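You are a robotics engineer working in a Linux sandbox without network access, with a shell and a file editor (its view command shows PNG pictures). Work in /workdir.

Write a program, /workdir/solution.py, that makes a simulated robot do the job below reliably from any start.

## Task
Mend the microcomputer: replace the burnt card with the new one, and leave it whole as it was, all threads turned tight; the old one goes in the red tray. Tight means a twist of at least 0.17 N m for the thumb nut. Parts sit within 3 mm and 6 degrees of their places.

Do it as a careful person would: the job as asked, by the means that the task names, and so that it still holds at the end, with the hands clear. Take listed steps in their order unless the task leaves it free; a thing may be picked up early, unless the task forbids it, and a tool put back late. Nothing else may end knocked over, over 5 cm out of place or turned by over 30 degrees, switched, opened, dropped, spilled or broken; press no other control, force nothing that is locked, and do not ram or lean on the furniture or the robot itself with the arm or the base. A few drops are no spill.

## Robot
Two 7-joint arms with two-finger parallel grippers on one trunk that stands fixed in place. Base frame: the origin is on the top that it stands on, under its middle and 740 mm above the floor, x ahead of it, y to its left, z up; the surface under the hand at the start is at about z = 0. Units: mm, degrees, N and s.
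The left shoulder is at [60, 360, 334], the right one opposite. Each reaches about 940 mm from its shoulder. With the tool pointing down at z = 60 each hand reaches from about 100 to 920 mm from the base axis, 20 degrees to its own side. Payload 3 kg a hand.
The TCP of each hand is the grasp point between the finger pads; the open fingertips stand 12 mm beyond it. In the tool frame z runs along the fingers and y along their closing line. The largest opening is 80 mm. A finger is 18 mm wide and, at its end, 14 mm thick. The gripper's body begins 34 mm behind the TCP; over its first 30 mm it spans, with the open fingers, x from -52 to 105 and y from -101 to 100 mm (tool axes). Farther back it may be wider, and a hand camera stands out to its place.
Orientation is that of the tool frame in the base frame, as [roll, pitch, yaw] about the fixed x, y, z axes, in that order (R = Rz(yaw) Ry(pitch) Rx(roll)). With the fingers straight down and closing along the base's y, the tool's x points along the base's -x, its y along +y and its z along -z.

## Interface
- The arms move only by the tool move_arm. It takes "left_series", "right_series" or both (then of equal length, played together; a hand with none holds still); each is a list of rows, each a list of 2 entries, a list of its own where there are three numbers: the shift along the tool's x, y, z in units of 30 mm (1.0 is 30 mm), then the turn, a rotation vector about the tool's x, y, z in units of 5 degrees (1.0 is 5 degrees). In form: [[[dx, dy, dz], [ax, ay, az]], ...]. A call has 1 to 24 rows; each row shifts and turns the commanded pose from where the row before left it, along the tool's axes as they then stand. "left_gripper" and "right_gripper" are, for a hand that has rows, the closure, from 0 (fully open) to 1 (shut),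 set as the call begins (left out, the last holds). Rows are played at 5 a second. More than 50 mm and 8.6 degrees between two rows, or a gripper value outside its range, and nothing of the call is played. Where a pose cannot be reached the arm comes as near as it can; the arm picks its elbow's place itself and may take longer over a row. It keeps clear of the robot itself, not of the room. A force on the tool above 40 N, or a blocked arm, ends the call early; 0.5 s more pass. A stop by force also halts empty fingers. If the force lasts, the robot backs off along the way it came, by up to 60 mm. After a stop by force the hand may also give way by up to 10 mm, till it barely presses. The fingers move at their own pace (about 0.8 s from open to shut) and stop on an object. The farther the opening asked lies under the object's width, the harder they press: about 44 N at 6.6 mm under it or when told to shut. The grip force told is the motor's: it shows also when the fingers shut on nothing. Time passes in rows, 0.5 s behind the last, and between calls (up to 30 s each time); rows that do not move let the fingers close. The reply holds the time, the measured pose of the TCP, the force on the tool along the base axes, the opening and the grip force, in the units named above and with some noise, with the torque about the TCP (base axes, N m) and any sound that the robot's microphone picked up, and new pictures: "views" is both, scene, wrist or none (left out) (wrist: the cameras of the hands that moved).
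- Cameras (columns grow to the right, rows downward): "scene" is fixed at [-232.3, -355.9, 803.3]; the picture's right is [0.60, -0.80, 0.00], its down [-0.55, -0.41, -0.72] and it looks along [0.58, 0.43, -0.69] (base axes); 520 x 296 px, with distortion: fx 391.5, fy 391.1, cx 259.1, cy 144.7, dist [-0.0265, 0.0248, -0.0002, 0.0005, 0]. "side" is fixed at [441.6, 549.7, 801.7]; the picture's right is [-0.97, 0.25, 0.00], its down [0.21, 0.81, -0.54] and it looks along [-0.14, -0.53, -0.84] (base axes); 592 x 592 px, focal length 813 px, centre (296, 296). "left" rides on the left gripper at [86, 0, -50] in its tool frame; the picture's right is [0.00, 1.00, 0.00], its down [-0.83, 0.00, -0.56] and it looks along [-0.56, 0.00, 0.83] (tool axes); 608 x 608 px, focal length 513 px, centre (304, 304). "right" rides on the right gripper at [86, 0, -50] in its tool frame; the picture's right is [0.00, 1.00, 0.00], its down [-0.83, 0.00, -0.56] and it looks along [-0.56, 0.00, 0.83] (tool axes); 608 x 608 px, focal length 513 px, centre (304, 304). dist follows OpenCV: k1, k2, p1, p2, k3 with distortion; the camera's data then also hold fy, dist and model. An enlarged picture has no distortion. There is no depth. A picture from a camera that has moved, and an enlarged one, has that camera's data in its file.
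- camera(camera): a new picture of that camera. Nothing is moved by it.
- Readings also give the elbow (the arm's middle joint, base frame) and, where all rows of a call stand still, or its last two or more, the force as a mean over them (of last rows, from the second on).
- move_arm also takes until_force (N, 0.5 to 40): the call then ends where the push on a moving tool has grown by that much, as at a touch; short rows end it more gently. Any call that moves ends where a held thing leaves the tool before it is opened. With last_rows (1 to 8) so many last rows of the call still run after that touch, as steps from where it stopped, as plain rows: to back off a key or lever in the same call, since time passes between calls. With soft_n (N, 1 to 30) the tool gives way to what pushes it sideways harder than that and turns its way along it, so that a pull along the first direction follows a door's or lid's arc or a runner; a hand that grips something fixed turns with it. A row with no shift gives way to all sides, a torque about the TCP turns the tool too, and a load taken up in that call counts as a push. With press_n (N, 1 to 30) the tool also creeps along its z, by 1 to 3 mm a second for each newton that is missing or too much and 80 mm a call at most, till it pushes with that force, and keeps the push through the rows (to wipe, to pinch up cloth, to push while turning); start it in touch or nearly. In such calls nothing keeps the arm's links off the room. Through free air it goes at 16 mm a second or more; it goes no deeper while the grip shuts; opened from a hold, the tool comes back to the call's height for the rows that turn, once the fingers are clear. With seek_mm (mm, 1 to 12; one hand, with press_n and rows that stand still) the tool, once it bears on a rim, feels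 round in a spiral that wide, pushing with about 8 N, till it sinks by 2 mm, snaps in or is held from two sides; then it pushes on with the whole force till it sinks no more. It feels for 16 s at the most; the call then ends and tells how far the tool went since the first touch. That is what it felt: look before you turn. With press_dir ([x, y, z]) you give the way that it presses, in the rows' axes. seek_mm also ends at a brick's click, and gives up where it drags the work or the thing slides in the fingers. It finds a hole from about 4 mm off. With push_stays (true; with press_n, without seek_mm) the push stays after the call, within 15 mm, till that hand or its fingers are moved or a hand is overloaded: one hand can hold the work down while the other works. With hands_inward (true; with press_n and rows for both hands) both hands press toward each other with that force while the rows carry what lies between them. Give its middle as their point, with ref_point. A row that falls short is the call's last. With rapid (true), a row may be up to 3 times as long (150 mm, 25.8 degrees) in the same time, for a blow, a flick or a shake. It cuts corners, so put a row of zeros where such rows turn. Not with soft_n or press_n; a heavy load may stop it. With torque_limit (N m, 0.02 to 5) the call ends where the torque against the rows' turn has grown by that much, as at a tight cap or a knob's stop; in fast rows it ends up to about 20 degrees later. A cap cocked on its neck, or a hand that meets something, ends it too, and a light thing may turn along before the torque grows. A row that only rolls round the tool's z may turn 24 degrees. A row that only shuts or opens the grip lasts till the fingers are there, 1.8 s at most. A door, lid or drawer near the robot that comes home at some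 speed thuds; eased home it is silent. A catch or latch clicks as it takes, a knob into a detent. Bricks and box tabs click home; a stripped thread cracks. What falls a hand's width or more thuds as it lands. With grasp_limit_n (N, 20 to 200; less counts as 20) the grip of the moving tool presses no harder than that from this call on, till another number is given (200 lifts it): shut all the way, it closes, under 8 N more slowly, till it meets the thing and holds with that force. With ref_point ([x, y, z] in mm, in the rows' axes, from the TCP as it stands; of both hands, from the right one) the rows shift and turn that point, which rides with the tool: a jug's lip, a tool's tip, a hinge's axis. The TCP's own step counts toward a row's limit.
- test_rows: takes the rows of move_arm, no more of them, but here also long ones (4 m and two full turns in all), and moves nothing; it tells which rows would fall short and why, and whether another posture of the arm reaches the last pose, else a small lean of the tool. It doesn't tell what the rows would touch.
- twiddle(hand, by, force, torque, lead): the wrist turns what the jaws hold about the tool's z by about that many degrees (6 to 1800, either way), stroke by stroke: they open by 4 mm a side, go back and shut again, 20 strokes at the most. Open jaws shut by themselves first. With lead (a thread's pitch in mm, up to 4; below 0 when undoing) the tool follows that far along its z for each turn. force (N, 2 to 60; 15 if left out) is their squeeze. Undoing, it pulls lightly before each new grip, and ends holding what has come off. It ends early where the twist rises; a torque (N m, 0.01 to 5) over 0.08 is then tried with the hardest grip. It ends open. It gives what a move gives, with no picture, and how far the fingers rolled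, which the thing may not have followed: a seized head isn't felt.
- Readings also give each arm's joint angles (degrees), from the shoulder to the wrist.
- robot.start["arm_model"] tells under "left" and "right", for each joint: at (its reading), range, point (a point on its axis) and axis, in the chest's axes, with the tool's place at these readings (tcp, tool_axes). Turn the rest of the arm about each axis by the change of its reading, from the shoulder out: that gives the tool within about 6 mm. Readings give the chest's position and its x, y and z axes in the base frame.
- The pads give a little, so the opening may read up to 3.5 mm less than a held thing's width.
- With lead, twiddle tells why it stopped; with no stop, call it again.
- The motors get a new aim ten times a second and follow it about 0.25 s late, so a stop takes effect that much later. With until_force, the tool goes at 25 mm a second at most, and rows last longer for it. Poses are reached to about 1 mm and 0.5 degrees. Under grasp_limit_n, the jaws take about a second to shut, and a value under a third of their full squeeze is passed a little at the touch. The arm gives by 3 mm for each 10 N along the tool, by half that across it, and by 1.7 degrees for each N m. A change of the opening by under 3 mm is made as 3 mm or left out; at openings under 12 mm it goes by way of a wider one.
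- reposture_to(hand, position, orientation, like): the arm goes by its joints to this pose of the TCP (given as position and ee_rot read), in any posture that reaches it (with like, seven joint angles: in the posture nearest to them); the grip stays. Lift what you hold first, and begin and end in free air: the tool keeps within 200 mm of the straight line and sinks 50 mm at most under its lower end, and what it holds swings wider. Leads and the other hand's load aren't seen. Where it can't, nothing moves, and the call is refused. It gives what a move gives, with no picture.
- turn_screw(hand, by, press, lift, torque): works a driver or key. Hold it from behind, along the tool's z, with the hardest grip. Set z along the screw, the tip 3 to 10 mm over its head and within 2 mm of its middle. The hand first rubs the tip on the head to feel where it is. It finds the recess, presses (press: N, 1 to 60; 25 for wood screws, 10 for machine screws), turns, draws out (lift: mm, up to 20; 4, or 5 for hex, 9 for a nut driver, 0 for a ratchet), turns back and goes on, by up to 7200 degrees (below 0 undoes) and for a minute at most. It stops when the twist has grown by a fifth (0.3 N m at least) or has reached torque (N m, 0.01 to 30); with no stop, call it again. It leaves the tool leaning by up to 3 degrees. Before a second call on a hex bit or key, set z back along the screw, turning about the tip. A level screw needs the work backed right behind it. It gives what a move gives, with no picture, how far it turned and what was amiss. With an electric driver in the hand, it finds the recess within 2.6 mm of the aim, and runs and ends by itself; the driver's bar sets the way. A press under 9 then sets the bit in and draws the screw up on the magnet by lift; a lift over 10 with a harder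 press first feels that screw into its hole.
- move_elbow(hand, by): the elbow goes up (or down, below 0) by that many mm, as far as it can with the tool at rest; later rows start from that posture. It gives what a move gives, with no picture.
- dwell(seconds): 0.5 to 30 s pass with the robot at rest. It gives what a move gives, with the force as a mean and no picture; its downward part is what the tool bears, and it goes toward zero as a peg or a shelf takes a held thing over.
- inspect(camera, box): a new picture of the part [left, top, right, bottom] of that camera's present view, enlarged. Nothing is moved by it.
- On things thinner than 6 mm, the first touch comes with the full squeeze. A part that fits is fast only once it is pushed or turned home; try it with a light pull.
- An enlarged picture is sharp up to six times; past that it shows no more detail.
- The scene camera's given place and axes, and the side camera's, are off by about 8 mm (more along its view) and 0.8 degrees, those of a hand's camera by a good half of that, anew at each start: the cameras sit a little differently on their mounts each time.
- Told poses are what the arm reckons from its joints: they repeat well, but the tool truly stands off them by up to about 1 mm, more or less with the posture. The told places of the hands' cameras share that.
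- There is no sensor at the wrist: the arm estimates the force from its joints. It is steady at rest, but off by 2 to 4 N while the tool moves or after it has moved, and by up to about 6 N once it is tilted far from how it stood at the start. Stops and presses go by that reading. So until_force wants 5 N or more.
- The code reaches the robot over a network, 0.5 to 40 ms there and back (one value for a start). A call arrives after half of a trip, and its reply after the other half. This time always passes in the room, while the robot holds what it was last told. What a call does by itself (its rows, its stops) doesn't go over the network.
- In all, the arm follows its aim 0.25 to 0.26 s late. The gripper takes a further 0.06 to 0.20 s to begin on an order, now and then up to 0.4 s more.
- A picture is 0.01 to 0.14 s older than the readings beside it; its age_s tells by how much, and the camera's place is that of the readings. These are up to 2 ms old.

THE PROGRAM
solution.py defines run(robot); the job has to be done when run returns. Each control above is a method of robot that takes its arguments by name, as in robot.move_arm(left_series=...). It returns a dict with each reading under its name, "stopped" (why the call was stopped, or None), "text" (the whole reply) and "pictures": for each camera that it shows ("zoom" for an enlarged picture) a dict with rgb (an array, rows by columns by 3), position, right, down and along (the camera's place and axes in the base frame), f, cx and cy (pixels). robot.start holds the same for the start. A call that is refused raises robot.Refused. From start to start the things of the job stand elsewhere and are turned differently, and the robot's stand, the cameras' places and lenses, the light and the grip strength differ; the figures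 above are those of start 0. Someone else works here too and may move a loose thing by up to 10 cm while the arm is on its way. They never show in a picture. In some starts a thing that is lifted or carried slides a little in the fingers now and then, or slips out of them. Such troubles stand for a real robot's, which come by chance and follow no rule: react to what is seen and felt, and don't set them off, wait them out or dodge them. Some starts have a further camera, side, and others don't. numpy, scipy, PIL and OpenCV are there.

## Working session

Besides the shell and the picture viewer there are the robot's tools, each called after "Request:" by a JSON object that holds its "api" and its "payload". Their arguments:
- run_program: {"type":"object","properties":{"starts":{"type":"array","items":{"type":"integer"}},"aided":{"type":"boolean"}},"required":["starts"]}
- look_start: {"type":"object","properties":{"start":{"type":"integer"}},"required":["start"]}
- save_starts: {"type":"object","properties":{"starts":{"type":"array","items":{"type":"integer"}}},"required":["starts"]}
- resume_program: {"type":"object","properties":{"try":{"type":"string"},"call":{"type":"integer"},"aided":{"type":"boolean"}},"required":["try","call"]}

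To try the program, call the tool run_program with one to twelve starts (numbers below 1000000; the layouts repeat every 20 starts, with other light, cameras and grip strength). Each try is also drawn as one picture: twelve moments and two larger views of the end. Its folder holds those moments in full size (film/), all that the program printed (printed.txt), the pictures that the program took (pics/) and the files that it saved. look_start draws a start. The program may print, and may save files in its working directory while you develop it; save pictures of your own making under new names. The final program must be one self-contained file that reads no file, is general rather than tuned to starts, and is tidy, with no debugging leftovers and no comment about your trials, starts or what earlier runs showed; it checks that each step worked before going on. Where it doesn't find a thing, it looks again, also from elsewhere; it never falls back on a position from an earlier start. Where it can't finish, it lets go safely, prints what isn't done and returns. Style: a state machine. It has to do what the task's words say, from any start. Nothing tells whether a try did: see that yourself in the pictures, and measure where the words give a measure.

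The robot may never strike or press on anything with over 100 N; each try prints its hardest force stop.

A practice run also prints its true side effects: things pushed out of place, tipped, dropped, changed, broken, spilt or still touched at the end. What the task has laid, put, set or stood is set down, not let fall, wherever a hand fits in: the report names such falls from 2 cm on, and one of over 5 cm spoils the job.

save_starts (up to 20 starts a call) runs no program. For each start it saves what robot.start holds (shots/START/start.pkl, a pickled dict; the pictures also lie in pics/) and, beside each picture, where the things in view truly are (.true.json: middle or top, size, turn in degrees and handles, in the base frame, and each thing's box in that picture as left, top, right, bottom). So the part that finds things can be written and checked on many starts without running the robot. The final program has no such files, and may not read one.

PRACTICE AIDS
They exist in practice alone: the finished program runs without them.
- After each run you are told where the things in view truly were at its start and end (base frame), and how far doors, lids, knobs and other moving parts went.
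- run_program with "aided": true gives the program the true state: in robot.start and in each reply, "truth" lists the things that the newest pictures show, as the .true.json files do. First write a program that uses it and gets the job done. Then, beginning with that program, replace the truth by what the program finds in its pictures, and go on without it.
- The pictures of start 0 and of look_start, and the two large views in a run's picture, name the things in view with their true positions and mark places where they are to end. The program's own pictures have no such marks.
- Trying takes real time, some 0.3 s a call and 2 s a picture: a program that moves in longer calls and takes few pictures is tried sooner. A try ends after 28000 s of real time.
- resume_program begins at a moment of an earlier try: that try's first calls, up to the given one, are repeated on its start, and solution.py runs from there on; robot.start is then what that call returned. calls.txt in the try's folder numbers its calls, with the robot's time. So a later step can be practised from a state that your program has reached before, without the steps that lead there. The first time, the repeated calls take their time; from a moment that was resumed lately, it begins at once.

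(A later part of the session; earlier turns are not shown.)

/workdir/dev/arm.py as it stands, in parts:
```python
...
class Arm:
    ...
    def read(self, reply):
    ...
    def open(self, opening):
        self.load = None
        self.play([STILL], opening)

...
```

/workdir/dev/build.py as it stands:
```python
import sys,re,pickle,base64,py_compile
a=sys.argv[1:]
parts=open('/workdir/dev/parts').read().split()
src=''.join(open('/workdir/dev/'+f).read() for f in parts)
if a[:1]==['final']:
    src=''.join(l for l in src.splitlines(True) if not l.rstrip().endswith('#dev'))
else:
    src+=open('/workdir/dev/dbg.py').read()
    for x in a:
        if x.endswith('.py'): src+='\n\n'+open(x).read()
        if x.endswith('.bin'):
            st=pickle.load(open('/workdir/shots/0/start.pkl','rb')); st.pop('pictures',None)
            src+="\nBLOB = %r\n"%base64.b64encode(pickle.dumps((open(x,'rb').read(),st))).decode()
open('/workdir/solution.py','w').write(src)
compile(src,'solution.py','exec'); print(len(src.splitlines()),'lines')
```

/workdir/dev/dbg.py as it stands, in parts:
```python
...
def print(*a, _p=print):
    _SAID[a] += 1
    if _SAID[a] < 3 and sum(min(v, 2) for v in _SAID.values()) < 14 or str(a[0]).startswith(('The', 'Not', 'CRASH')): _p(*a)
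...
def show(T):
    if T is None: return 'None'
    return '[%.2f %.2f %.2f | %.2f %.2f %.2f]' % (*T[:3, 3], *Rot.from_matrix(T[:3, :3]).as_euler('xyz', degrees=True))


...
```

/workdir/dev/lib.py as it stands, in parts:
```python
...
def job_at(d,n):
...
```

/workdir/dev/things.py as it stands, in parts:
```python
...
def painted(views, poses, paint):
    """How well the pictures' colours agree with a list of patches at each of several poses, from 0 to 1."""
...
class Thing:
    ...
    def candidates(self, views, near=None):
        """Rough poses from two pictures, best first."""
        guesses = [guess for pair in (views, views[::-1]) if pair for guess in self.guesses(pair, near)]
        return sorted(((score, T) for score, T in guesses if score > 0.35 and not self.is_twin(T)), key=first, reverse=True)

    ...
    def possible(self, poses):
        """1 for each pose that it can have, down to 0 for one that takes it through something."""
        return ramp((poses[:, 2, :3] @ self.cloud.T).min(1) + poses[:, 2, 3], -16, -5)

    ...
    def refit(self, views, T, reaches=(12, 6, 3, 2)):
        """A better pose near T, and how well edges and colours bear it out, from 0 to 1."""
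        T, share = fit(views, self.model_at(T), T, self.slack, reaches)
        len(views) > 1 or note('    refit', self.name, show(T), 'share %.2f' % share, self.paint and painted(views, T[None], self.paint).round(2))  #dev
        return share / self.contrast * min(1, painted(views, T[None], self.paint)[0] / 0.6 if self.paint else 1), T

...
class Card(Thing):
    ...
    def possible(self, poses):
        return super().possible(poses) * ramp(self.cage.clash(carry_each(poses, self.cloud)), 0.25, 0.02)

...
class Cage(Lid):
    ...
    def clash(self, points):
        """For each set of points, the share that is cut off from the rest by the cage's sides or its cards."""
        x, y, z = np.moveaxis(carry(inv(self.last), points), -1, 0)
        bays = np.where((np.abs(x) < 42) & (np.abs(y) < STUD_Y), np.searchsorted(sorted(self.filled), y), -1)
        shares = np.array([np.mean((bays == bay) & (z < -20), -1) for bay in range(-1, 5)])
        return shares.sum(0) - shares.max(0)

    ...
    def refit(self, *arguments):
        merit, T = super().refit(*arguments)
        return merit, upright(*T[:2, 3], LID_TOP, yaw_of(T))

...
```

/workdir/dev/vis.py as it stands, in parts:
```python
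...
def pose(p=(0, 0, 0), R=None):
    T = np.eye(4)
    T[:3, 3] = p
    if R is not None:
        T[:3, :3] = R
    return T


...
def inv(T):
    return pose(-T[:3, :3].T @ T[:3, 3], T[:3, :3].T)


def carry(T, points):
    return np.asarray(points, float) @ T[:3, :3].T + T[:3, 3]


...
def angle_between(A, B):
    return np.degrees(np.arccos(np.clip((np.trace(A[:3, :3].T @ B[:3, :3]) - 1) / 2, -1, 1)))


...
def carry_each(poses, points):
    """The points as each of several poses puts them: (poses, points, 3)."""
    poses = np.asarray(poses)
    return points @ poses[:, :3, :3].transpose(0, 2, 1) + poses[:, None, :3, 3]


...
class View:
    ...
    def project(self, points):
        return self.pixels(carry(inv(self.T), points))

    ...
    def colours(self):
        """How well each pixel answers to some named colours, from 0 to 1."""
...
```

```bash
cd /workdir/dev; cat arm.py room.py; cat t22.py lib.py
```

```text
POINT_DOWN = turn('y', 180)
STILL = [[0, 0, 0], [0, 0, 0]]
FINGERTIP, EYE = 13.3, np.array([86, 0, -50])
BENCH_DEPTH = 630.0
HAND_BODY = np.vstack([block((-20, 20), (-101, 101), (-34, -34), 20), block((-52, -52), (-18, 18), (-85, -45), 20),
                       block((66, 110), (-24, 24), (-62, -36), 26), block((-30, 30), (-101, 101), (-100, -100), 40)]
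                      + [arc((0, 0, z), radius, count=16).points for radius, z in ((88, -105), (70, -170), (70, -250))])


class Trouble(Exception):
    """A step did not go as it should."""


def hand_pose(x, y, z, yaw=0.0, tilt=0.0):
    """Fingers down; at yaw 0 they close along y. A tilt of 34 makes the camera look straight down."""
    return pose((x, y, z), turn('z', yaw) @ POINT_DOWN @ turn('y', tilt))


def lean_of(hold):
    """The tilt of the hand at which a thing held like this is upright."""
    return np.degrees(np.arctan2(hold[0, 2], -hold[2, 2]))


def finger_cloud(opening):
    finger = block((-9, 9), (opening / 2 + 2, opening / 2 + 14), (-8, FINGERTIP), 12)
    return np.vstack([finger, finger * (1, -1, 1)])


def rubbing(tools, opening, pillars):
    """For each tool pose, how much the fingers meet or pinch some pillars (x, y, half length, half width, top)."""
    swept = block((-9, 9), (-opening / 2 - 14, opening / 2 + 14), (-20, FINGERTIP - 1), 4)
    x, y, z = np.moveaxis(carry_each(tools, swept), -1, 0)
    gaps = np.min([np.max([np.abs(x - u) - length, np.abs(y - v) - width, z - top], 0) for u, v, length, width, top in pillars], 0)
    return np.sqrt(np.sum(np.maximum(2 - gaps, 0), 1))


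class Arm:
    """One arm with its gripper and hand camera. `load` is the thing it holds, `hold` that thing's pose in the tool."""

    def __init__(self, robot, hand):
        self.robot, self.hand = robot, hand
        self.sense = 1 if hand == 'right' else -1
        model = robot.start['arm_model'][hand]
        chest = pose(robot.start['chest position'], np.transpose(robot.start['chest axes']))
        self.pivots, self.axes = carry(chest, model['point']), model['axis'] @ chest[:3, :3].T
        self.home, self.home_angles = chest @ pose(model['tcp'], np.transpose(model['tool_axes'])), model['at']
        self.limits = np.transpose(model['range'])
        self.shoulder = self.pivots[0, :2]
        self.mount = self.load = self.hold = None
        self.barred, self.twisted, self.gripped = [], False, 0.0
        self.read(robot.start)

    def read(self, reply):
        self.reply = reply
        self.T = pose(reply[self.hand + '_position'],
                      Rot.from_euler('xyz', reply[self.hand + '_ee_rot'], degrees=True).as_matrix())
        self.width, self.force = reply[self.hand + '_width'], reply[self.hand + '_wrist_force']
        trace(self)  #dev
        if self.load and (self.width < 0.6 * self.gripped - 0.2 or 'left the tool' in (reply['stopped'] or '')):
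            thing, self.load = self.load, None
            thing.lose(self.T @ self.hold)
            raise Trouble(f'the {thing.name} slipped out of the fingers')
        return reply['stopped']

    @property
    def z(self):
        return self.T[2, 3]

    @property
    def cloud(self):
        """Points on the hand and its load, in the tool frame."""
        return np.vstack([HAND_BODY, finger_cloud(self.width)] + ([carry(self.hold, self.load.cloud)] if self.load else []))

    def bearing(self, p):
        """Direction and distance of a point from the shoulder's upright axis."""
        d = np.asarray(p)[..., :2] - self.shoulder
        return np.degrees(np.arctan2(d[..., 1], d[..., 0])), np.hypot(d[..., 0], d[..., 1])

    def roll_range(self, p):
        """The lowest and highest yaw that the wrist allows at a point."""
        middle = self.bearing(p)[0] + 45 * self.sense
        return middle - 140, middle + 140

    def heading(self, T):
        """The yaw of a tool pose, counted so that the wrist never has to pass its stop."""
        middle = np.mean(self.roll_range(T[..., :3, 3]), 0)
        return middle + wrap(np.degrees(np.arctan2(-T[..., 0, 1], T[..., 1, 1])) - middle)

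    def strain(self, T):
        """A cost for tool poses near the arm's limits, the robot itself or the back of the bench; infinite beyond them."""
        wrist = T[..., :3, 3] - 207 * T[..., :3, 2]
        radius = self.bearing(wrist)[1]
        outward = np.degrees(np.arcsin(np.sum(T[..., :2, 2] * (wrist[..., :2] - self.shoulder), -1) / radius))
        bend = (radius - 330) / 9 + (wrist[..., 2] - 207) / 7 - outward
        trunk, other = (np.linalg.norm(wrist[..., :2] - place, axis=-1) for place in (0, self.shoulder * (1, -1)))
        roll = np.abs(self.heading(T) - np.mean(self.roll_range(T[..., :3, 3]), 0))
        cost = (10 * (ramp(radius, 325, 280) + ramp(radius, 690, 760) + ramp(roll, 115, 145)) + roll / 60
                + 20 * (ramp(trunk, 160, 110) + ramp(other, 270, 170) + ramp(bend, 10, -25)))
        within = (radius > 280) & (radius < 760) & (roll < 145) & (bend > -28)
        return np.where(within & (other > 210) & (wrist[..., 0] < BENCH_DEPTH - 70), cost, np.inf)

    def tool_at(self, angles):
        T = pose()
        turns = Rot.from_rotvec(self.axes * np.subtract(angles, self.home_angles)[:, None], degrees=True)
        for pivot, R in zip(self.pivots, turns.as_matrix()):
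            T = T @ pose(pivot - R @ pivot, R)
        return T @ self.home

    def posture(self, T):
        """Joint angles that reach a tool pose with the elbow uppermost, or None."""
        if np.isinf(self.strain(T)):
            return None

        def errors(angles):
            miss = inv(T) @ self.tool_at(angles)
            return np.r_[miss[:3, 3], 3 * Rot.from_matrix(miss[:3, :3]).as_rotvec(degrees=True), 0.03 * angles[2]]

        direction = self.bearing(carry(T, (0, 0, -207)))[0]
        start = np.array([self.sense * direction, 0, 0, 130, 0, 50, self.sense * (direction - self.heading(T))])
        low, high = self.limits.copy()
        low[[2, 4, 5]], high[[2, 4]] = (-25, -75, -28), (25, 75)
        found = least_squares(errors, np.clip(start, low + 1, high - 1), bounds=(low, high), x_scale=30, max_nfev=30)
        return found.x if np.abs(found.fun[:6]).max() < 1 else None

    def reaches(self, T):
        """True if the arm can come down on a pose, and has not failed to get to one like it before."""
        if sum(np.linalg.norm((T - other)[:2, 3]) < 45 and angle_between(T, other) < 22 for other in self.barred) > 1:
            return False
        return self.posture(T) is not None and self.posture(raised(T, 70)) is not None

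    def path(self, ends, step, finer=1):
        """Poses along the straight line between two, or along an arc where the line passes too near the shoulder."""
        places = np.array([T[:3, 3] for T in ends])
        yaws = [self.heading(T) for T in ends]
        leans = [turn('z', -yaw) @ T[:3, :3] for yaw, T in zip(yaws, ends)]
        lean = Rot.from_matrix(leans[0].T @ leans[1]).as_rotvec()
        angle = abs(yaws[1] - yaws[0]) + np.degrees(np.linalg.norm(lean))
        count = finer * int(np.ceil(max(np.linalg.norm(places[1] - places[0]) / step, angle / 8.4, 1)))
        points = np.linspace(*places, count + 1)
        directions, radii = self.bearing(places)
        if self.bearing(points)[1].min() < min(320, *radii) - 2:
            directions, radii = np.radians(np.linspace(*directions, count + 1)), np.linspace(*radii, count + 1)
            points[:, :2] = self.shoulder + radii[:, None] * np.c_[np.cos(directions), np.sin(directions)]
        return np.array([pose(point, turn('z', np.interp(s, (0, 1), yaws)) @ leans[0] @ Rot.from_rotvec(s * lean).as_matrix())
                         for point, s in zip(points, np.linspace(0, 1, count + 1))])

    def play(self, rows, opening=None, **options):
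        """Plays rows. Returns why they were stopped, or None."""
        if opening is not None:
            options[self.hand + '_gripper'] = float(1 - opening / 80)
        for start in range(0, len(rows), 24):
            stopped = self.read(self.robot.move_arm(**{self.hand + '_series': rows[start:start + 24]}, **options))
            if stopped or 'out of reach' in self.reply['text']:
                return stopped
        return None

    def rows(self, path, step):
        """The rows that lead from the present pose through all of a path but its first pose."""
        poses, rows = [self.T], []
        for T in path[1:]:
            count = int(np.ceil(max(distance(T, poses[-1]) / (1.3 * step), angle_between(T, poses[-1]) / 8.55))) or 1
            turned = Rot.from_matrix(poses[-1][:3, :3].T @ T[:3, :3]).as_rotvec() / count
            for point in np.linspace(poses[-1][:3, 3], T[:3, 3], count + 1)[1:]:
                rows.append([(carry(inv(poses[-1]), point) / 30).tolist(), (np.degrees(turned) / 5).tolist()])
                poses.append(pose(point, poses[-1][:3, :3] @ Rot.from_rotvec(turned).as_matrix()))
        return rows

    def follow(self, path, step, **options):
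        """Moves along a path. True if something stopped the hand; where the arm falls short, it goes back."""
        if self.play(self.rows(path, step), **options):
            return True
        if distance(self.T, path[-1]) > 8 or angle_between(self.T, path[-1]) > 5:
            self.barred += [path[-1]] * (2 if distance(self.T, path[-1]) < 40 else 1)
            self.twisted = True
            reached = np.argmin([distance(self.T, T) + angle_between(self.T, T) for T in path])
            self.play(self.rows(path[reached::-1], step), until_force=9)
            raise Trouble(f'the {self.hand} hand did not get where it was sent')
        return False

    def go_along(self, path, step, **options):
        if self.follow(path, step, **options):
            raise Trouble(f'something was in the way of the {self.hand} hand')

    def go(self, goal, step=35.0, **options):
        """Moves through free air."""
        self.go_along(self.path((self.T, goal), step), step, **options)

    def descend(self, goal):
        """Moves toward a pose near things, ready to stop."""
        self.go(goal, 5, until_force=9)

    def settle(self, goal):
        """Comes down on a pose in short moves, each of which corrects what the one before missed."""
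        for height in (5, 2, 0):
            self.go(raised(goal, height), 5)

    def feel(self, goal, force=6.0, step=2.0, **options):
        """Moves slowly toward a pose. True if something stopped the hand on the way."""
        return self.follow(self.path((self.T, goal), step), step, until_force=force, **options)

    def ease_on(self, goal, force, step, within):
        """Lowers a load with a hole, feeling round if it bears on the stud. True if it ends this near to the pose."""
        self.feel(goal, force, step)
        if self.z > goal[2, 3] + within:
            self.play([STILL] * 2, press_n=6, seek_mm=3)
        return self.z <= goal[2, 3] + within

    def rise(self, z, step=35.0):
        if self.z < z - 1:
            self.go(raised(self.T, z - self.z), step)

    def raise_elbow(self):
        """Brings the elbow uppermost again if it has sagged to one side."""
        toward_wrist = self.bearing(carry(self.T, (0, 0, -207)))[0]
        toward_elbow, radius = self.bearing(self.reply[self.hand + '_elbow'])
        if radius * abs(np.sin(np.radians(toward_elbow - toward_wrist))) > 50:
            self.read(self.robot.move_elbow(hand=self.hand, by=300))

    def swing(self, goal):
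        """Moves by the joints, high over everything, into the posture with the elbow uppermost."""
        angles = self.posture(goal)
        if angles is None:
            raise Trouble(f'a place is out of the {self.hand} arm\'s reach')
        self.read(self.robot.reposture_to(
            hand=self.hand, position=goal[:3, 3].tolist(), like=angles.tolist(),
            orientation=Rot.from_matrix(goal[:3, :3]).as_euler('xyz', degrees=True).tolist()))
        self.twisted = False

    def round_shoulder(self, direction, radius):
        x, y = self.shoulder + radius * turn('z', direction * self.sense)[:2, 0]
        return hand_pose(x, y, 400, direction * self.sense)

    def stand_by(self):
        """Swings the raised arm out to its own side, out of the other's way."""
        self.swing(self.round_shoulder(0, 380))
        self.swing(self.round_shoulder(-85, 590))

    def roll_to(self, yaw, **options):
        """Turns about the fingers' axis. Returns why it was stopped, or None."""
        degrees = self.heading(self.T) - yaw
        count = int(np.ceil(abs(degrees) / 23.9)) or 1
        return self.play([[[0, 0, 0], [0, 0, degrees / count / 5]]] * count, **options)

    def open(self, opening):
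        self.load = None
        self.play([STILL], opening)

    def shut(self, thing):
        """Grips a thing. True if the fingers stopped at about its width."""
        self.play([STILL], 0, grasp_limit_n=thing.squeeze)
        return 0.6 * thing.width < self.width < thing.width + 4

    def look(self, at_load=False):
        """A new picture, in which the fingers count as screens; so does the load, unless it is what is looked at."""
        screens = [(FINGER, self.T @ pose(R=turn('z', side)) @ pose((0, self.width / 2, 0))) for side in (0, 180)]
        if self.load and not at_load:
            screens += [(solid, self.T @ self.hold) for solid in self.load.solids]
        return View(self.robot.camera(camera=self.hand)['pictures'][self.hand], self.mount, screens)


class Room:
    """Heights of what stands on the bench, on a grid; what was not seen to be bare top counts as tall."""
    CELL, CORNER, SHAPE = 4.0, np.array([-60.0, -620.0]), (190, 350)
    UNKNOWN, WALL = 130.0, 400.0

    def __init__(self, views, shoulders, work):
        self.xy = self.CORNER + self.CELL * np.stack(np.indices(self.SHAPE), -1)
        pixels = [view.project(np.dstack([self.xy, np.zeros(self.SHAPE)])) for view in views]
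        seen = np.array([view.sees(uv) for view, uv in zip(views, pixels)])
        warm, green = np.moveaxis([view.sample(view.hues, uv) for view, uv in zip(views, pixels)], -1, 0)
        plain = seen & (np.abs(green - np.median(green[seen])) < 0.3)
        mat, wood = np.percentile(warm[plain], (6, 80))
        bare = plain & ((np.abs(warm - mat) < 0.16) | (np.abs(warm - wood - 0.14) < 0.33))
        blocked = cv2.morphologyEx((~bare.any(0)).astype(np.uint8), cv2.MORPH_OPEN, np.ones((3, 3)))
        self.fixed = np.where(seen.any(0), self.UNKNOWN * blocked, self.WALL)
        self.add_leaflet(blocked * seen.any(0), 1 - blocked, work)
        robot = [((0, 0), 66, 110), ((-20, 0), 50, self.WALL)] + [(shoulder, 104, self.WALL) for shoulder in shoulders]
        for centre, radius, height in robot:
            self.fixed[np.linalg.norm(self.xy - centre, axis=-1) < radius] = height
        self.fixed[(self.xy[..., 0] < -40) | (self.xy[..., 0] > BENCH_DEPTH)] = self.WALL
        self.things, self.grown = {}, {}

    def add_leaflet(self, blocked, bare, work):
        """Finds the leaflet, a tall board that leans back behind the work, as a wedge."""
        behind = (self.xy[..., 0] > work[0] + 80) & (np.abs(self.xy[..., 1] - work[1]) < 260)
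        steps = self.CELL * np.arange(-70, 71)
        grid = np.stack(np.meshgrid(steps, steps, indexing='ij'), -1)
        evidence = cv2.copyMakeBorder(np.float32(blocked) - bare, 70, 70, 70, 70, cv2.BORDER_CONSTANT)
        best, foot = 0.6, None
        for yaw in range(-40, 41, 2):
            depth, along = np.moveaxis(grid @ turn('z', yaw)[:2, :2], -1, 0)
            board = (depth >= 0) & (depth < 60) & (np.abs(along) < 210)
            around = (depth > -30) & (depth < 60) & (np.abs(along) < 240)
            score = cv2.matchTemplate(evidence, np.float32(2 * board) - around, cv2.TM_CCORR) / around.sum() * behind
            cell = np.unravel_index(score.argmax(), score.shape)
            if score[cell] > best:
                best, foot = score[cell], upright(*self.xy[cell], 0, yaw)
        note('leaflet', round(best, 2), show(foot))  #dev
        if foot is not None:
            depth, along = np.moveaxis((self.xy - foot[:2, 3]) @ foot[:2, :2], -1, 0)
            wedge = (depth > -12) & (np.abs(along) < 215)
            self.fixed[wedge] = np.where(depth > 200, self.WALL, np.clip(2 * depth + 15, 0, 270))[wedge]

    def cells(self, points):
        cells = np.round((points[..., :2] - self.CORNER) / self.CELL).astype(int)
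        return tuple(np.moveaxis(np.clip(cells, 0, np.subtract(self.SHAPE, 1)), -1, 0))

    def spread(self, heights, margin):
        size = 2 * round(margin / self.CELL) + 1
        return cv2.dilate(heights, cv2.getStructuringElement(cv2.MORPH_ELLIPSE, (size, size)))

    def place(self, name, points):
        """Notes where a known thing stands now. The first time, it takes the place of its blot in the map."""
        heights = np.zeros(self.SHAPE)
        np.maximum.at(heights, self.cells(points), np.maximum(points[:, 2], 2))
        if name not in self.things:
            outline = cv2.convexHull(np.int32(np.column_stack(self.cells(points)[::-1])))
            blot = self.spread(cv2.fillConvexPoly(np.zeros(self.SHAPE, np.uint8), outline, 1), 24)
            self.fixed[(blot > 0) & (self.fixed == self.UNKNOWN)] = 0
        self.things[name], self.grown = heights, {}

    def remove(self, name):
        self.things[name], self.grown = np.zeros(self.SHAPE), {}

    def gap(self, points, margin=10):
        """How far each set of points (..., n, 3) stays above what stands within `margin` of it."""
        if margin not in self.grown:
            self.grown[margin] = self.spread(np.max([self.fixed, *self.things.values()], 0), margin)
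        return np.min(points[..., 2] - self.grown[margin][self.cells(points)], -1)

    def height(self, points, margin):
        """The height of the tallest thing within `margin` of each set of points, seen from above."""
        return -self.gap(points * (1, 1, 0), margin)

    def crowding(self, tools, opening):
        """A cost for each tool pose: 0 where the hand is well clear of everything, 50 or more where it may touch."""
        body, fingers = carry_each(tools, HAND_BODY), carry_each(tools, finger_cloud(opening))
        return sum(cost * (self.gap(body, margin) < 4) + cost / 2 * (self.gap(fingers, margin) < 0.5)
                   for margin, cost in ((4, 100), (12, 10), (20, 3)))

    def safe_heights(self, tools, cloud):
        """For each tool pose, the height at which a cloud (tool frame) is well clear of what is below it."""
        points = carry_each(tools, cloud) - tools[:, None, 2:3, 3] * UP
        return np.minimum(np.maximum(15 - self.gap(points), 30 - points[..., 2].min(1)), 350)

    def ways_out(self, footprint):
        """Ways to draw a footprint along the bench, each a series of shifts and turns, with costs for what it bumps into."""
        about, shares = pose(footprint.mean(0)), np.linspace(0, 1, 13)[:, None] ** (1, 1, 1, 1, 1, 2)
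        moves = np.array([(*shift, 0, 0, yaw) for far in (25, 45, 70, 100, 140)
                          for shift in arc((0, 0, 0), far, count=24).points for yaw in (0, -20, 20, -45, 45, -80, 80)])
        ways = about @ nudge((moves[:, None] * shares).reshape(-1, 6)) @ inv(about)
        bumps = (self.height(carry_each(ways, footprint)[:, :, None], 8) > 1).mean(1).reshape(len(moves), -1)
        costs = 800 * (bumps - np.minimum.accumulate(bumps, 1)).max(1) + 100 * bumps.mean(1) + 300 * bumps[:, -1]
        return ways.reshape(len(moves), -1, 4, 4), costs + np.linalg.norm(moves * (1, 1, 1, 1, 1, 2), axis=1) / 15

    def overhang(self, frames):
        """A cost for working at places so near to something tall that the forearm may brush it."""
        to_wall, to_leaflet = (self.CELL * cv2.distanceTransform(np.uint8(~tall), cv2.DIST_L2, 5)[self.cells(frames[:, :3, 3])]
                               for tall in (self.fixed == self.WALL, (self.fixed > 150) & (self.fixed < self.WALL)))
        return 400 * ramp(to_wall, 150, 100) + 300 * ramp(to_leaflet, 215, 140)

    def free_spot(self, uses, footprint, opening):
        """The best shift and turn along the bench for a thing's footprint and the (arm, tool pose) pairs that go with it."""
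        places = np.dstack([self.xy, np.zeros(self.SHAPE)])[::4, ::4].reshape(-1, 1, 3)
        frames = nudge([(*place, 0, 0, yaw) for place in places[self.height(places, 30) < 1, 0] for yaw in range(0, 360, 15)])
        arm, tools = uses[0][0], frames @ uses[0][1]
        costs = (np.linalg.norm((tools - arm.T)[:, :2, 3], axis=1) + 0.6 * np.abs(arm.heading(tools) - arm.heading(arm.T))
                 + 8 * sum(user.strain(frames @ T) for user, T in uses) + self.overhang(frames))
        order = np.argsort(costs)[:np.isfinite(costs).sum()]
        for some in np.array_split(order, len(order) // 4000 + 1):
            under = carry_each(frames[some], footprint)
            crowding = sum(self.crowding(frames[some] @ T, opening) for _, T in uses)
            crowding = crowding + sum(cost * (self.height(under, margin) > 1) for margin, cost in ((16, 100), (28, 8), (44, 4)))
            best = np.argsort(costs[some] + 12 * crowding)
            for frame in frames[some][best[crowding[best] < 30][:40]]:
                if all(user.reaches(frame @ T) for user, T in uses):
                    return frame
        return None
import re
import lib
def note(*a):
    if a[0].startswith(('    grip','    pinch')): print(*a)
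lib.note=note; ims=[]
for d,n,which in (('025_start129',218,'new'),('022_start81',186,'old'),('022_start83',236,'new'),('022_start90',309,'new'),('022_start86',268,'new'),('022_start92',186,'old'),('022_start93',186,'old'),('022_start94',316,'new')):
    L=open(f'/workdir/runs/{d}/log.txt').read()
    calls=[int(c) for c in re.findall(r'#(\d+) picture',L) if int(c)>=n][:2]
    pl=re.search(r'examine \w+ card \[([^\]]*)\]',L[L.index('#%d picture'%calls[1]):]).group(1)
    job=job_at(d,calls[0]); card=getattr(job,which); job.arm.load=None; job.misses=[]
    views=[VC(d,c) for c in calls]; t=time.time()
    s,T=card.identify(views,np.array([float(x) for x in pl.split()]))
    print(d,calls,'t %.1f score %.2f'%(time.time()-t,s),show(T), 'centre',carry(T,(0,0,-35)).round() if T is not None else '')
    if T is None: continue
    card.T=card.last=T
    t=time.time(); arm,grip,tight=job.plan_grip(card); a,G,o=job.plan_pinch(card,np.inf); print('  t %.1f'%(time.time()-t))
    for v in views:
        im=overlay(v,Model(Card.solids),T,box='auto'); ims.append(cv2.resize(im,(400,400)))
cv2.imwrite('/tmp/m.png',np.vstack([np.hstack((ims+[ims[0]*0]*3)[i:i+4]) for i in range(0,len(ims),4)]))
import glob,pickle,time
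from pio import load
from mont import mont
src=''.join(open('/workdir/dev/'+f).read() for f in open('/workdir/dev/parts').read().split())
def trace(*a):pass
def note(*a):print(*a)
def compare(*a):pass
exec(compile(src,'parts','exec'))
np.set_printoptions(precision=2,suppress=True,linewidth=200)
def show(T):
    if T is None: return 'None'
    return '[%.2f %.2f %.2f | %.2f %.2f %.2f]' % (*T[:3, 3], *Rot.from_matrix(T[:3, :3]).as_euler('xyz', degrees=True))
class FakeRobot:
    start=pickle.load(open('/workdir/shots/0/start.pkl','rb'))
def pics(d,h): return [f for f in sorted(glob.glob(f'/workdir/runs/{d}/pics/*_{h}.png')) if '/000_' not in f]
import zlib
def state(d,tag='a'): return pickle.loads(zlib.decompress(open(f'/workdir/runs/{d}/state_{tag}.bin','rb').read()))
exec(open('/workdir/dev/tools.py').read().replace('from vis import *','').split('def cal005')[0])
CAM=pose((86,0,-50),Rot.from_matrix(np.array([[0,1,0],[-0.829,0,-0.559],[-0.559,0,0.829]]).T).as_matrix())
def tool_of(v): return v.told@inv(CAM)
def VF(f,m=None,w=80):
    v=View(load(f),m,[]); v.tool=tool_of(v)
    v.screens=[(FINGER, v.tool @ pose(R=turn('z', side)) @ pose((0, w / 2, 0))) for side in (0, 180)]
    return v
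def V(d,n,h,m,w=80): return VF(f'/workdir/runs/{d}/pics/{n:03d}_{h}.png',m,w)
import re
def picfile(d,n):
    calls=[int(m.group(1)) for m in re.finditer(r'#(\d+) picture',open(f'/workdir/runs/{d}/log.txt').read())]
    files=sorted((f for f in glob.glob(f'/workdir/runs/{d}/pics/*.png') if '/000_' not in f),key=lambda f:int(f.split('/')[-1].split('_')[0]))
    files=files[len(files)-len(calls):] if len(files)>len(calls) else files
    return files[calls.index(n)]
def st(d,n=None):
    fs=sorted(glob.glob(f'/workdir/runs/{d}/state_*.bin'))
    if n is not None: fs=[f for f in fs if int(f[-8:-4])<=n] or fs[:1]
    return pickle.loads(zlib.decompress(open(fs[-1],'rb').read()))
def VC(d,n,w=None):
    f=picfile(d,n); h='left' if 'left' in f else 'right'
    if w is None:
        w=80
        for m in re.finditer(r'#(\d+) t\S+ ([LR]) .*? w([\d.]+) q',open(f'/workdir/runs/{d}/log.txt').read()):
            if int(m.group(1))<n and m.group(2)==h[0].upper(): w=float(m.group(3))
    return VF(f,st(d)['arms'][h]['mount'],w)
def room_of(s):
    r=Room.__new__(Room); r.__dict__.update(s['room']); r.grown={}; r.xy=Room.CORNER+Room.CELL*np.stack(np.indices(Room.SHAPE),-1); return r
def room_pic(r,z=2,marks=()):
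    H=np.max([r.fixed,*r.things.values()],0)
    im=cv2.applyColorMap(np.uint8(np.clip(H/300,0,1)**.5*255),cv2.COLORMAP_JET); im[H==0]=255
    im=cv2.resize(im[::-1,::-1],None,fx=z,fy=z,interpolation=cv2.INTER_NEAREST)
    f=lambda x,y:(int((Room.SHAPE[1]-1-(y-Room.CORNER[1])/4+.5)*z),int((Room.SHAPE[0]-1-(x-Room.CORNER[0])/4+.5)*z))
    for y,c in((360,(0,160,0)),(-360,(160,0,160))):
        for rr in(300,745): cv2.circle(im,f(60,y),int(rr/4*z),c,1)
    for p in marks: cv2.circle(im,f(*p[:2]),3,(0,0,0),-1)
    return im
def note(*a):pass
def ex(thing,d,calls,place,last=None,pic=False):
    views=[VC(d,n) for n in calls]; t=time.time()
    thing.last=last if last is not None else pose()
    v,T=thing.identify(views,None if place is None else np.array(place,float))
    print(d,calls,'t %.1f  %.2f'%(time.time()-t,v),show(T),'tilt %.0f'%tilt_of(T) if T is not None else '')
    return [overlay(v,thing.model_at(T),T,box='auto') for v in views] if pic else T

class _R(FakeRobot): Refused=Exception
def job_at(d,n):
    s=st(d,n); job=Job(_R())
    job.__dict__.update(s['job']); job.arm=getattr(job,s['arm']); job.room=room_of(s)
    th={t.name:t for t in (job.cage,job.lid,job.tray,job.old,job.new,*job.nuts)}
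    for k,t in th.items(): t.__dict__.update(s['things'][k])
    for h,a in s['arms'].items():
        getattr(job,h).__dict__.update(a); getattr(job,h).load=th.get(a['load'])
    return job
```

```bash
cd /workdir/dev; python build.py; time ./py < t22.py; cat dbg.py h_cards.py
```

```text
2199 lines
025_start129 [220, 222] t 4.8 score 0.80 [149.70 56.91 65.26 | 140.35 63.77 -31.76] centre [182.  63.  77.]
    pinch right 10.7 worst 999 13 [187.16 73.40 116.05 | 180.00 0.00 4.87]
  t 0.2
022_start81 [188, 190] t 4.2 score 0.99 [188.12 5.42 114.11 | 0.80 4.19 10.97] centre [186.   5.  79.]
    grip left 57.1 tight 56 [188.29 5.42 116.50 | -175.81 -0.80 100.92]
    pinch left 7.6 worst 999 20 [191.49 6.13 117.69 | 180.00 0.00 10.92]
  t 0.4
022_start83 [237, 239] t 4.6 score 1.16 [211.41 10.15 40.59 | -150.19 23.37 36.08] centre [231.   3.  68.]
    pinch right 71.0 worst 999 13 [258.04 1.97 99.25 | -180.00 0.00 -156.72]
  t 0.2
022_start90 [311, 313] t 4.4 score 1.10 [305.98 110.05 92.85 | -3.09 48.90 -0.92] centre [280. 109.  70.]
    pinch right 77.9 worst 999 13 [249.61 108.54 95.21 | 180.00 0.00 1.41]
  t 0.2
022_start86 [271, 273] t 4.5 score 1.18 [314.09 12.58 89.48 | 20.67 52.79 19.99] centre [285.  15.  70.]
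    grip right 88.1 tight 88 [316.06 12.39 90.84 | 125.39 12.32 -86.73]
    pinch right 72.6 worst 999 20 [309.65 10.82 103.07 | 180.00 0.00 3.27]
  t 0.3
022_start92 [193, 199] t 4.0 score 0.81 [197.13 56.39 105.58 | -7.33 -85.89 -9.30] centre [231.  46. 103.]
    pinch left 8.5 worst 999 13 [247.90 41.47 135.80 | 180.00 0.00 163.38]
  t 0.3
022_start93 [186, 194] t 4.0 score 0.96 [242.04 57.48 90.18 | 55.78 -45.40 -67.72] centre [274.  55.  76.]
    grip right 154.7 tight 102 [240.69 60.32 93.28 | -128.66 24.24 -130.56]
    pinch left 25.2 worst 999 13 [266.04 34.85 117.66 | 180.00 0.00 158.59]
  t 0.3
022_start94 [317, 319] t 4.3 score 1.24 [253.91 8.67 112.52 | 5.36 33.77 0.29] centre [235.  12.  84.]
    grip right 56.8 tight 56 [255.24 8.45 114.51 | 146.12 4.45 -92.70]
    pinch right 4.9 worst 999 20 [245.87 8.93 118.85 | 180.00 18.00 -2.70]
  t 0.4


import pickle as _pickle, time as _time, zlib as _zlib, base64 as _b64, traceback as _tb
_LOG = open('log.txt', 'w', buffering=1)
_N = [0]
TRUE = {}
BLOB = None
LIMIT = [1200]
_SAID = Counter()


def print(*a, _p=print):
    _SAID[a] += 1
    if _SAID[a] < 3 and sum(min(v, 2) for v in _SAID.values()) < 14 or str(a[0]).startswith(('The', 'Not', 'CRASH')): _p(*a)
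np.set_printoptions(precision=2, suppress=True, linewidth=200)


def note(*a):
    _LOG.write(' '.join(map(str, a)) + '\n')


def show(T):
    if T is None: return 'None'
    return '[%.2f %.2f %.2f | %.2f %.2f %.2f]' % (*T[:3, 3], *Rot.from_matrix(T[:3, :3]).as_euler('xyz', degrees=True))


def absorb(r):
    if 'truth' in r:
        TRUE.clear()
    for t in r.get('truth', []):
        TRUE.setdefault(t['name'], []).append(t)


def compare(thing, T=None):
    T = thing.T if T is None else T
    name, mid = {'cage': ('card cage', (0, 0, -47)), 'lid': ('cage lid', (0, 0, 10.5)), 'red tray': ('red tray', (0, 0, 4)),
                 'burnt card': ('burnt card', (0, 0, -35)), 'new card': ('new card', (0, 0, -35))}.get(thing.name, ('thumb nut', (0, 0, -8.5)))
    p = carry(T, mid)
    ts = sorted(TRUE.get(name, []), key=lambda t: np.linalg.norm(np.array(t.get('centre', t.get('top'))) - p))
    if ts:
        t = ts[0]
        note('    TRUE', thing.name, p.round(1), 'err', (p - t.get('centre', t.get('top'))).round(1), 'yaw %.1f/%s tilt %.1f/%s' % (yaw_of(T), t.get('yaw'), tilt_of(T), t.get('tilt')))
    else:
        note('    AT', thing.name, p.round(1), 'yaw %.1f tilt %.1f' % (yaw_of(T), tilt_of(T)))


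def trace(arm):
    r, h = arm.reply, arm.hand
    extra = [l for l in r['text'].split('\n') if l.strip() and not l.startswith(('left_', 'right_', 'chest', 't:')) and 'allow a turn' not in l]
    import sys
    f = sys._getframe(2); names = []
    while f and f.f_code.co_name != 'run' and len(names) < 3:
        if f.f_code.co_name not in ('play', 'follow', 'go_along', '<listcomp>', '<genexpr>'): names.append(f.f_code.co_name)
        f = f.f_back
    note('  #%d t%.1f %s %s p[%.1f %.1f %.1f] y%.1f F%s T%s w%.1f q%s' % (_N[0], r['t'], h[0].upper(), '<'.join(names), *arm.T[:3, 3], arm.heading(arm.T),
         r[h + '_wrist_force'], r[h + '_ft_torque'][2], arm.width, [int(q) for q in r[h + '_joint angles']]), ' | '.join(extra)[:400])


class Counted:
    def __init__(s, robot):
        s._r = robot; s.start = robot.start; s.Refused = robot.Refused
    def __getattr__(s, k):
        if k.startswith('_'): raise AttributeError(k)
        f = getattr(s._r, k)
        def g(**kw):
            _N[0] += 1
            if _N[0] > LIMIT[0]: raise RuntimeError('call limit')
            r = f(**kw)
            absorb(r)
            if k in ('camera', 'inspect'): note('  #%d picture' % _N[0], kw)
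            return r
        return g


def _plain(o, skip):
    return {k: v for k, v in o.__dict__.items() if k not in skip}


def _things(job):
    return {t.name: t for t in (job.cage, job.lid, job.tray, job.old, job.new, *job.nuts)}


def mark(job, state):
    note('STATE', state, 'call', _N[0])
    d = {'state': state, 'call': _N[0], 'arm': job.arm.hand,
         'job': _plain(job, ('robot', 'left', 'right', 'arm', 'room', 'cage', 'lid', 'tray', 'old', 'new', 'nuts', 'states', 'usual')),
         'room': job.room and _plain(job.room, ('grown', 'xy')),
         'things': {n: _plain(t, ('model', 'twin', 'cage')) for n, t in _things(job).items()},
         'arms': {a.hand: dict(_plain(a, ('robot', 'reply', 'load')), load=a.load and a.load.name) for a in (job.left, job.right)}}
    open('state_%04d.bin' % _N[0], 'wb').write(_zlib.compress(_pickle.dumps(d)))


def restore(job, d):
    job.__dict__.update(d['job']); job.arm = getattr(job, d['arm'])
    if d['room']:
        job.room = Room.__new__(Room); job.room.__dict__.update(d['room']); job.room.grown = {}
        job.room.xy = Room.CORNER + Room.CELL * np.stack(np.indices(Room.SHAPE), -1)
    things = _things(job)
    for n, t in things.items(): t.__dict__.update(d['things'][n])
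    for h, a in d['arms'].items():
        getattr(job, h).__dict__.update(a); getattr(job, h).load = things.get(a['load'])


def develop(robot, Job):
    try:
        if BLOB:
            d, robot.start = _pickle.loads(_b64.b64decode(BLOB))
            d = _pickle.loads(_zlib.decompress(d))
            job = Job(robot); restore(job, d); _N[0] = d['call']
            if 'hook' in globals(): hook(job)
            job.run(d['state'])
        else:
            job = Job(robot)
            if 'hook' in globals(): hook(job)
            job.run()
    except Exception as e:
        note(_tb.format_exc()); print('CRASH', repr(e))
    note('END')
def hook(job):
    rng = np.random.default_rng(int(abs(job.robot.start['left_position'][0] * 10) + job.robot.start['pictures']['left']['rgb'].sum() % 9973) if 'pictures' in job.robot.start else 1)
    left = {'new card': 2, 'burnt card': 1}
    LIMIT[0] = 800
    plain = Arm.play
    import sys
    def play(self, rows, opening=None, **options):
        f = sys._getframe(1); names = []
        while f: names.append(f.f_code.co_name); f = f.f_back
        names = [n for n in names if n not in ('play', 'follow', 'go_along', 'go')]
        if self.load and left.get(self.load.name) and len(rows) > 2 and names[0] == 'travel' and names[1] in ('insert', 'scrap'):
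            T, near = self.T, []
            for k, (s, r) in enumerate(rows):
                T = T @ pose(30 * np.array(s), Rot.from_rotvec(5 * np.array(r), degrees=True).as_matrix())
                p = carry(inv(job.cage.last) @ T @ self.hold, (0, 0, -35))
                if abs(p[0]) < 85 and abs(p[1]) < 125: near.append(k + 1)
            if near:
                left[self.load.name] -= 1
                k = int(rng.choice(near))
                stopped = plain(self, rows[:k], opening, **options)
                if stopped: return stopped
                note('SABOTAGE', self.load.name, show(self.T @ self.hold), 'in cage', show(inv(job.cage.last) @ self.T @ self.hold))
                plain(self, [STILL], self.width + 6)
                plain(self, [STILL], 0)
        return plain(self, rows, opening, **options)
    Arm.play = play
real	0m38.389s
user	0m45.134s
sys	0m0.460s
```

View /tmp/m.png

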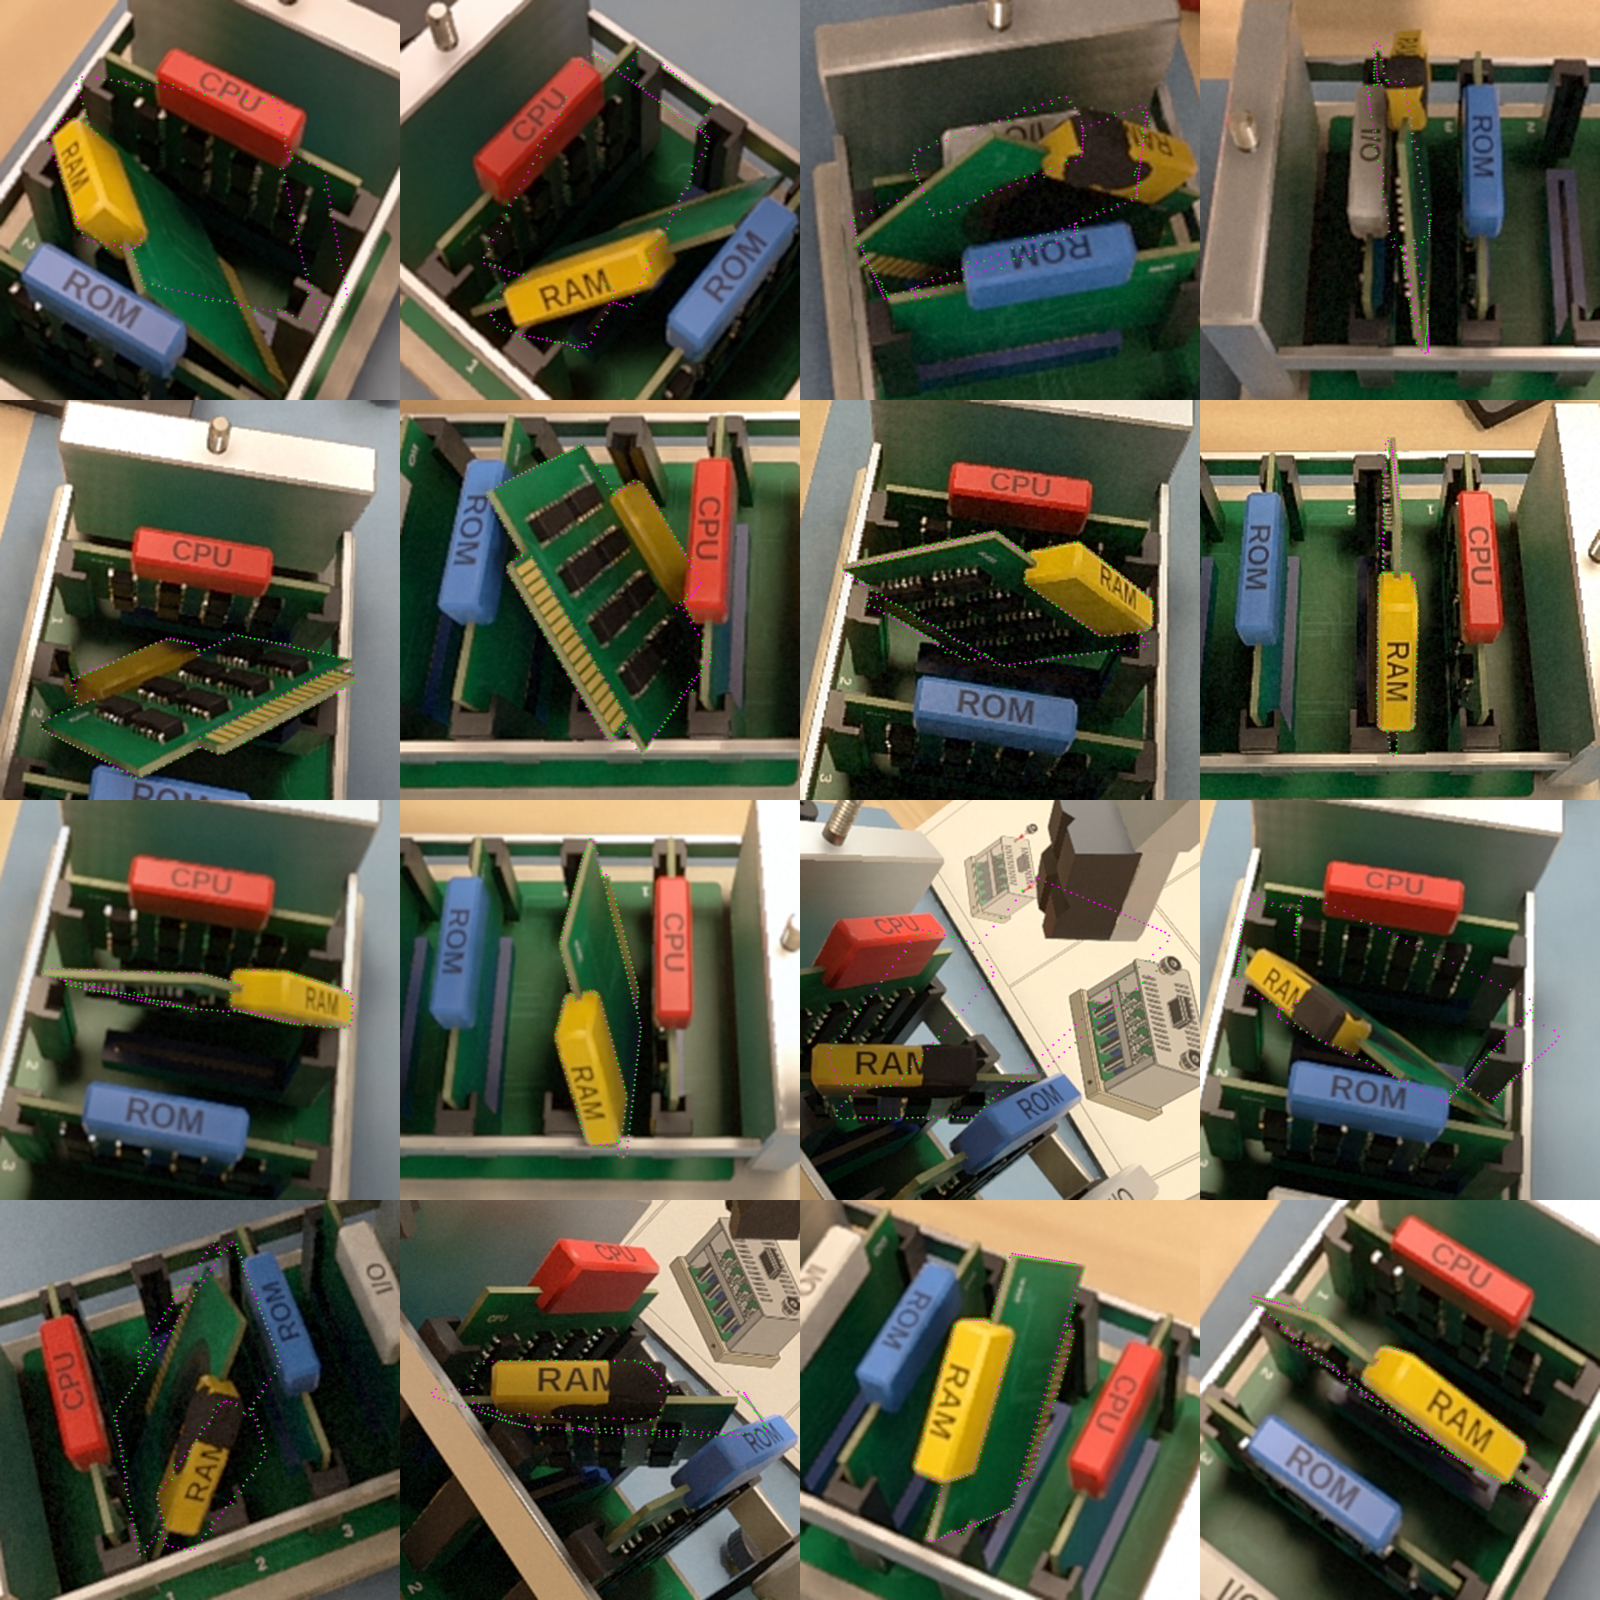

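```bash
cd /workdir/dev; cat > t23.py <<'EOF'
import re, lib
d,calls='025_start129',[220,222]
job=job_at(d,220); card=job.new; views=[VC(d,c) for c in calls]
T=pose((157,50.9,92.9),Rot.from_euler('xyz',[30.9,-30.1,-43.1],degrees=True).as_matrix())
m,T=card.refit(views,T); print(m,show(T),'possible',card.possible(T[None]),'clash',job.cage.clash(carry_each(T[None],card.cloud)),'paint',painted(views,T[None],card.paint))
for p in card.paint: print(p.colour,[painted([v],T[None],[p]).round(2) for v in views])
print(show(inv(job.cage.last)@T), job.cage.filled, show(job.cage.last))
print(carry(inv(job.cage.last)@T,card.cloud).round())
L=open(f'/workdir/runs/{d}/log.txt').read()
pl=np.array([float(x) for x in re.search(r'examine \w+ card \[([^\]]*)\]',L[L.index('#222 picture'):]).group(1).split()])
for s,C in card.candidates(views,pl)[:14]: print(round(s,2),show(C),round(angle_between(C,T)))
EOF
./py < t23.py
```

```text
0.8682795698924731 [156.98 50.91 92.87 | 30.87 -30.09 -43.09] possible [1.] clash [0.01] paint [0.69]
yellow [array([0.77]), array([0.77])]
board [array([0.72]), array([0.45])]
not green [array([0.3]), array([0.3])]
green [array([0.58]), array([0.3])]
not yellow [array([0.31]), array([0.59])]
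[-23.80 11.14 -12.13 | 30.87 -30.09 -42.64] [42, -14, -42] [180.69 39.59 105.00 | 0.00 0.00 -0.45]
[[  0.  38. -82.]
 [ -6.  37. -74.]
 [-12.  36. -67.]
 [-19.  35. -60.]
 [-25.  34. -53.]
 [-32.  34. -46.]
 [-38.  33. -39.]
 [  7.  32. -77.]
 [  0.  31. -69.]
 [ -6.  30. -62.]
 [-12.  29. -55.]
 [-19.  28. -48.]
 [-25.  28. -41.]
 [-32.  27. -34.]
 [ 13.  26. -72.]
 [  7.  25. -64.]
 [  0.  24. -57.]
 [ -6.  23. -50.]
 [-13.  23. -43.]
 [-19.  22. -36.]
 [-25.  21. -29.]
 [ 20.  20. -67.]
 [ 13.  19. -59.]
 [  7.  18. -52.]
 [  0.  18. -45.]
 [ -6.  17. -38.]
 [-13.  16. -31.]
 [-19.  15. -24.]
 [ 26.  14. -62.]
 [ 19.  13. -54.]
 [ 13.  13. -47.]
 [  7.  12. -40.]
 [  0.  11. -33.]
 [ -6.  10. -26.]
 [-13.   9. -19.]
 [ 32.   8. -57.]
 [ 26.   8. -49.]
 [ 19.   7. -42.]
 [ 13.   6. -35.]
 [  7.   5. -28.]
 [  0.   4. -21.]
 [ -6.   3. -14.]
 [ 39.   3. -52.]
 [ 32.   2. -44.]
 [ 26.   1. -37.]
 [ 19.   0. -30.]
 [ 13.  -1. -23.]
 [  7.  -2. -16.]
 [  0.  -2.  -9.]
 [ 45.  -3. -47.]
 [ 39.  -4. -39.]
 [ 32.  -5. -32.]
 [ 26.  -6. -25.]
 [ 19.  -7. -18.]
 [ 13.  -8. -11.]
 [  6.  -8.  -3.]
 [-26.  19. -35.]
 [-37.  18. -23.]
 [-23.  27. -31.]
 [-33.  25. -19.]
 [-15.   9. -26.]
 [-26.   8. -14.]
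 [-11.  16. -22.]
 [-22.  15. -10.]
 [ -3.  -2. -17.]
 [-14.  -3.  -5.]
 [  0.   6. -13.]
 [-11.   4.  -1.]]
0.78 [155.27 54.69 76.33 | 171.96 36.07 -17.71] 147
0.77 [157.93 51.25 84.43 | 171.92 36.84 -25.85] 147
0.77 [159.29 50.34 77.44 | 165.27 18.85 -25.09] 141
0.77 [158.83 46.11 87.46 | 163.40 49.44 -10.37] 140
0.76 [148.70 57.30 65.88 | 161.73 69.23 -10.98] 140
0.76 [159.76 50.65 81.04 | 170.16 43.97 -26.76] 146
0.75 [159.31 44.59 94.26 | 170.91 56.95 -8.99] 145
0.75 [153.45 56.95 67.90 | 166.01 47.62 -27.87] 144
0.74 [159.73 48.83 77.97 | 161.63 16.81 -25.49] 138
0.74 [160.15 52.37 76.49 | 179.58 -17.41 157.61] 129
0.72 [153.07 57.27 68.39 | 161.74 19.97 -36.34] 136
0.71 [147.60 53.89 84.47 | 163.99 67.38 -16.63] 142
0.71 [159.10 50.73 87.80 | 171.52 -40.46 164.28] 105
0.71 [161.40 49.08 79.03 | 163.15 -6.95 -35.18] 136
```

```bash
cd /workdir/dev; cat > t24.py <<'EOF'
rows=[]
for d,calls in (('025_start129',[220,222]),('022_start81',[188,190]),('022_start92',[193,199]),('022_start93',[186,194])):
    job=job_at(d,calls[0]); row=[]
    for c in calls:
        v=VC(d,c); u=v.project(carry(job.cage.last,(0,14,-25))).astype(int); u=np.clip(u,170,608-170)
        sl=np.s_[u[1]-170:u[1]+170,u[0]-170:u[0]+170]
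        m=np.dstack([v.colours['blue'],v.colours['green'],v.colours['yellow']])*255
        row+=[np.uint8(v.rgb[sl][...,::-1]),np.uint8(m[sl])]
    rows.append(np.hstack(row))
cv2.imwrite('/tmp/m.png',np.vstack(rows))
EOF
./py < t24.py
```

```text
(no output)
```

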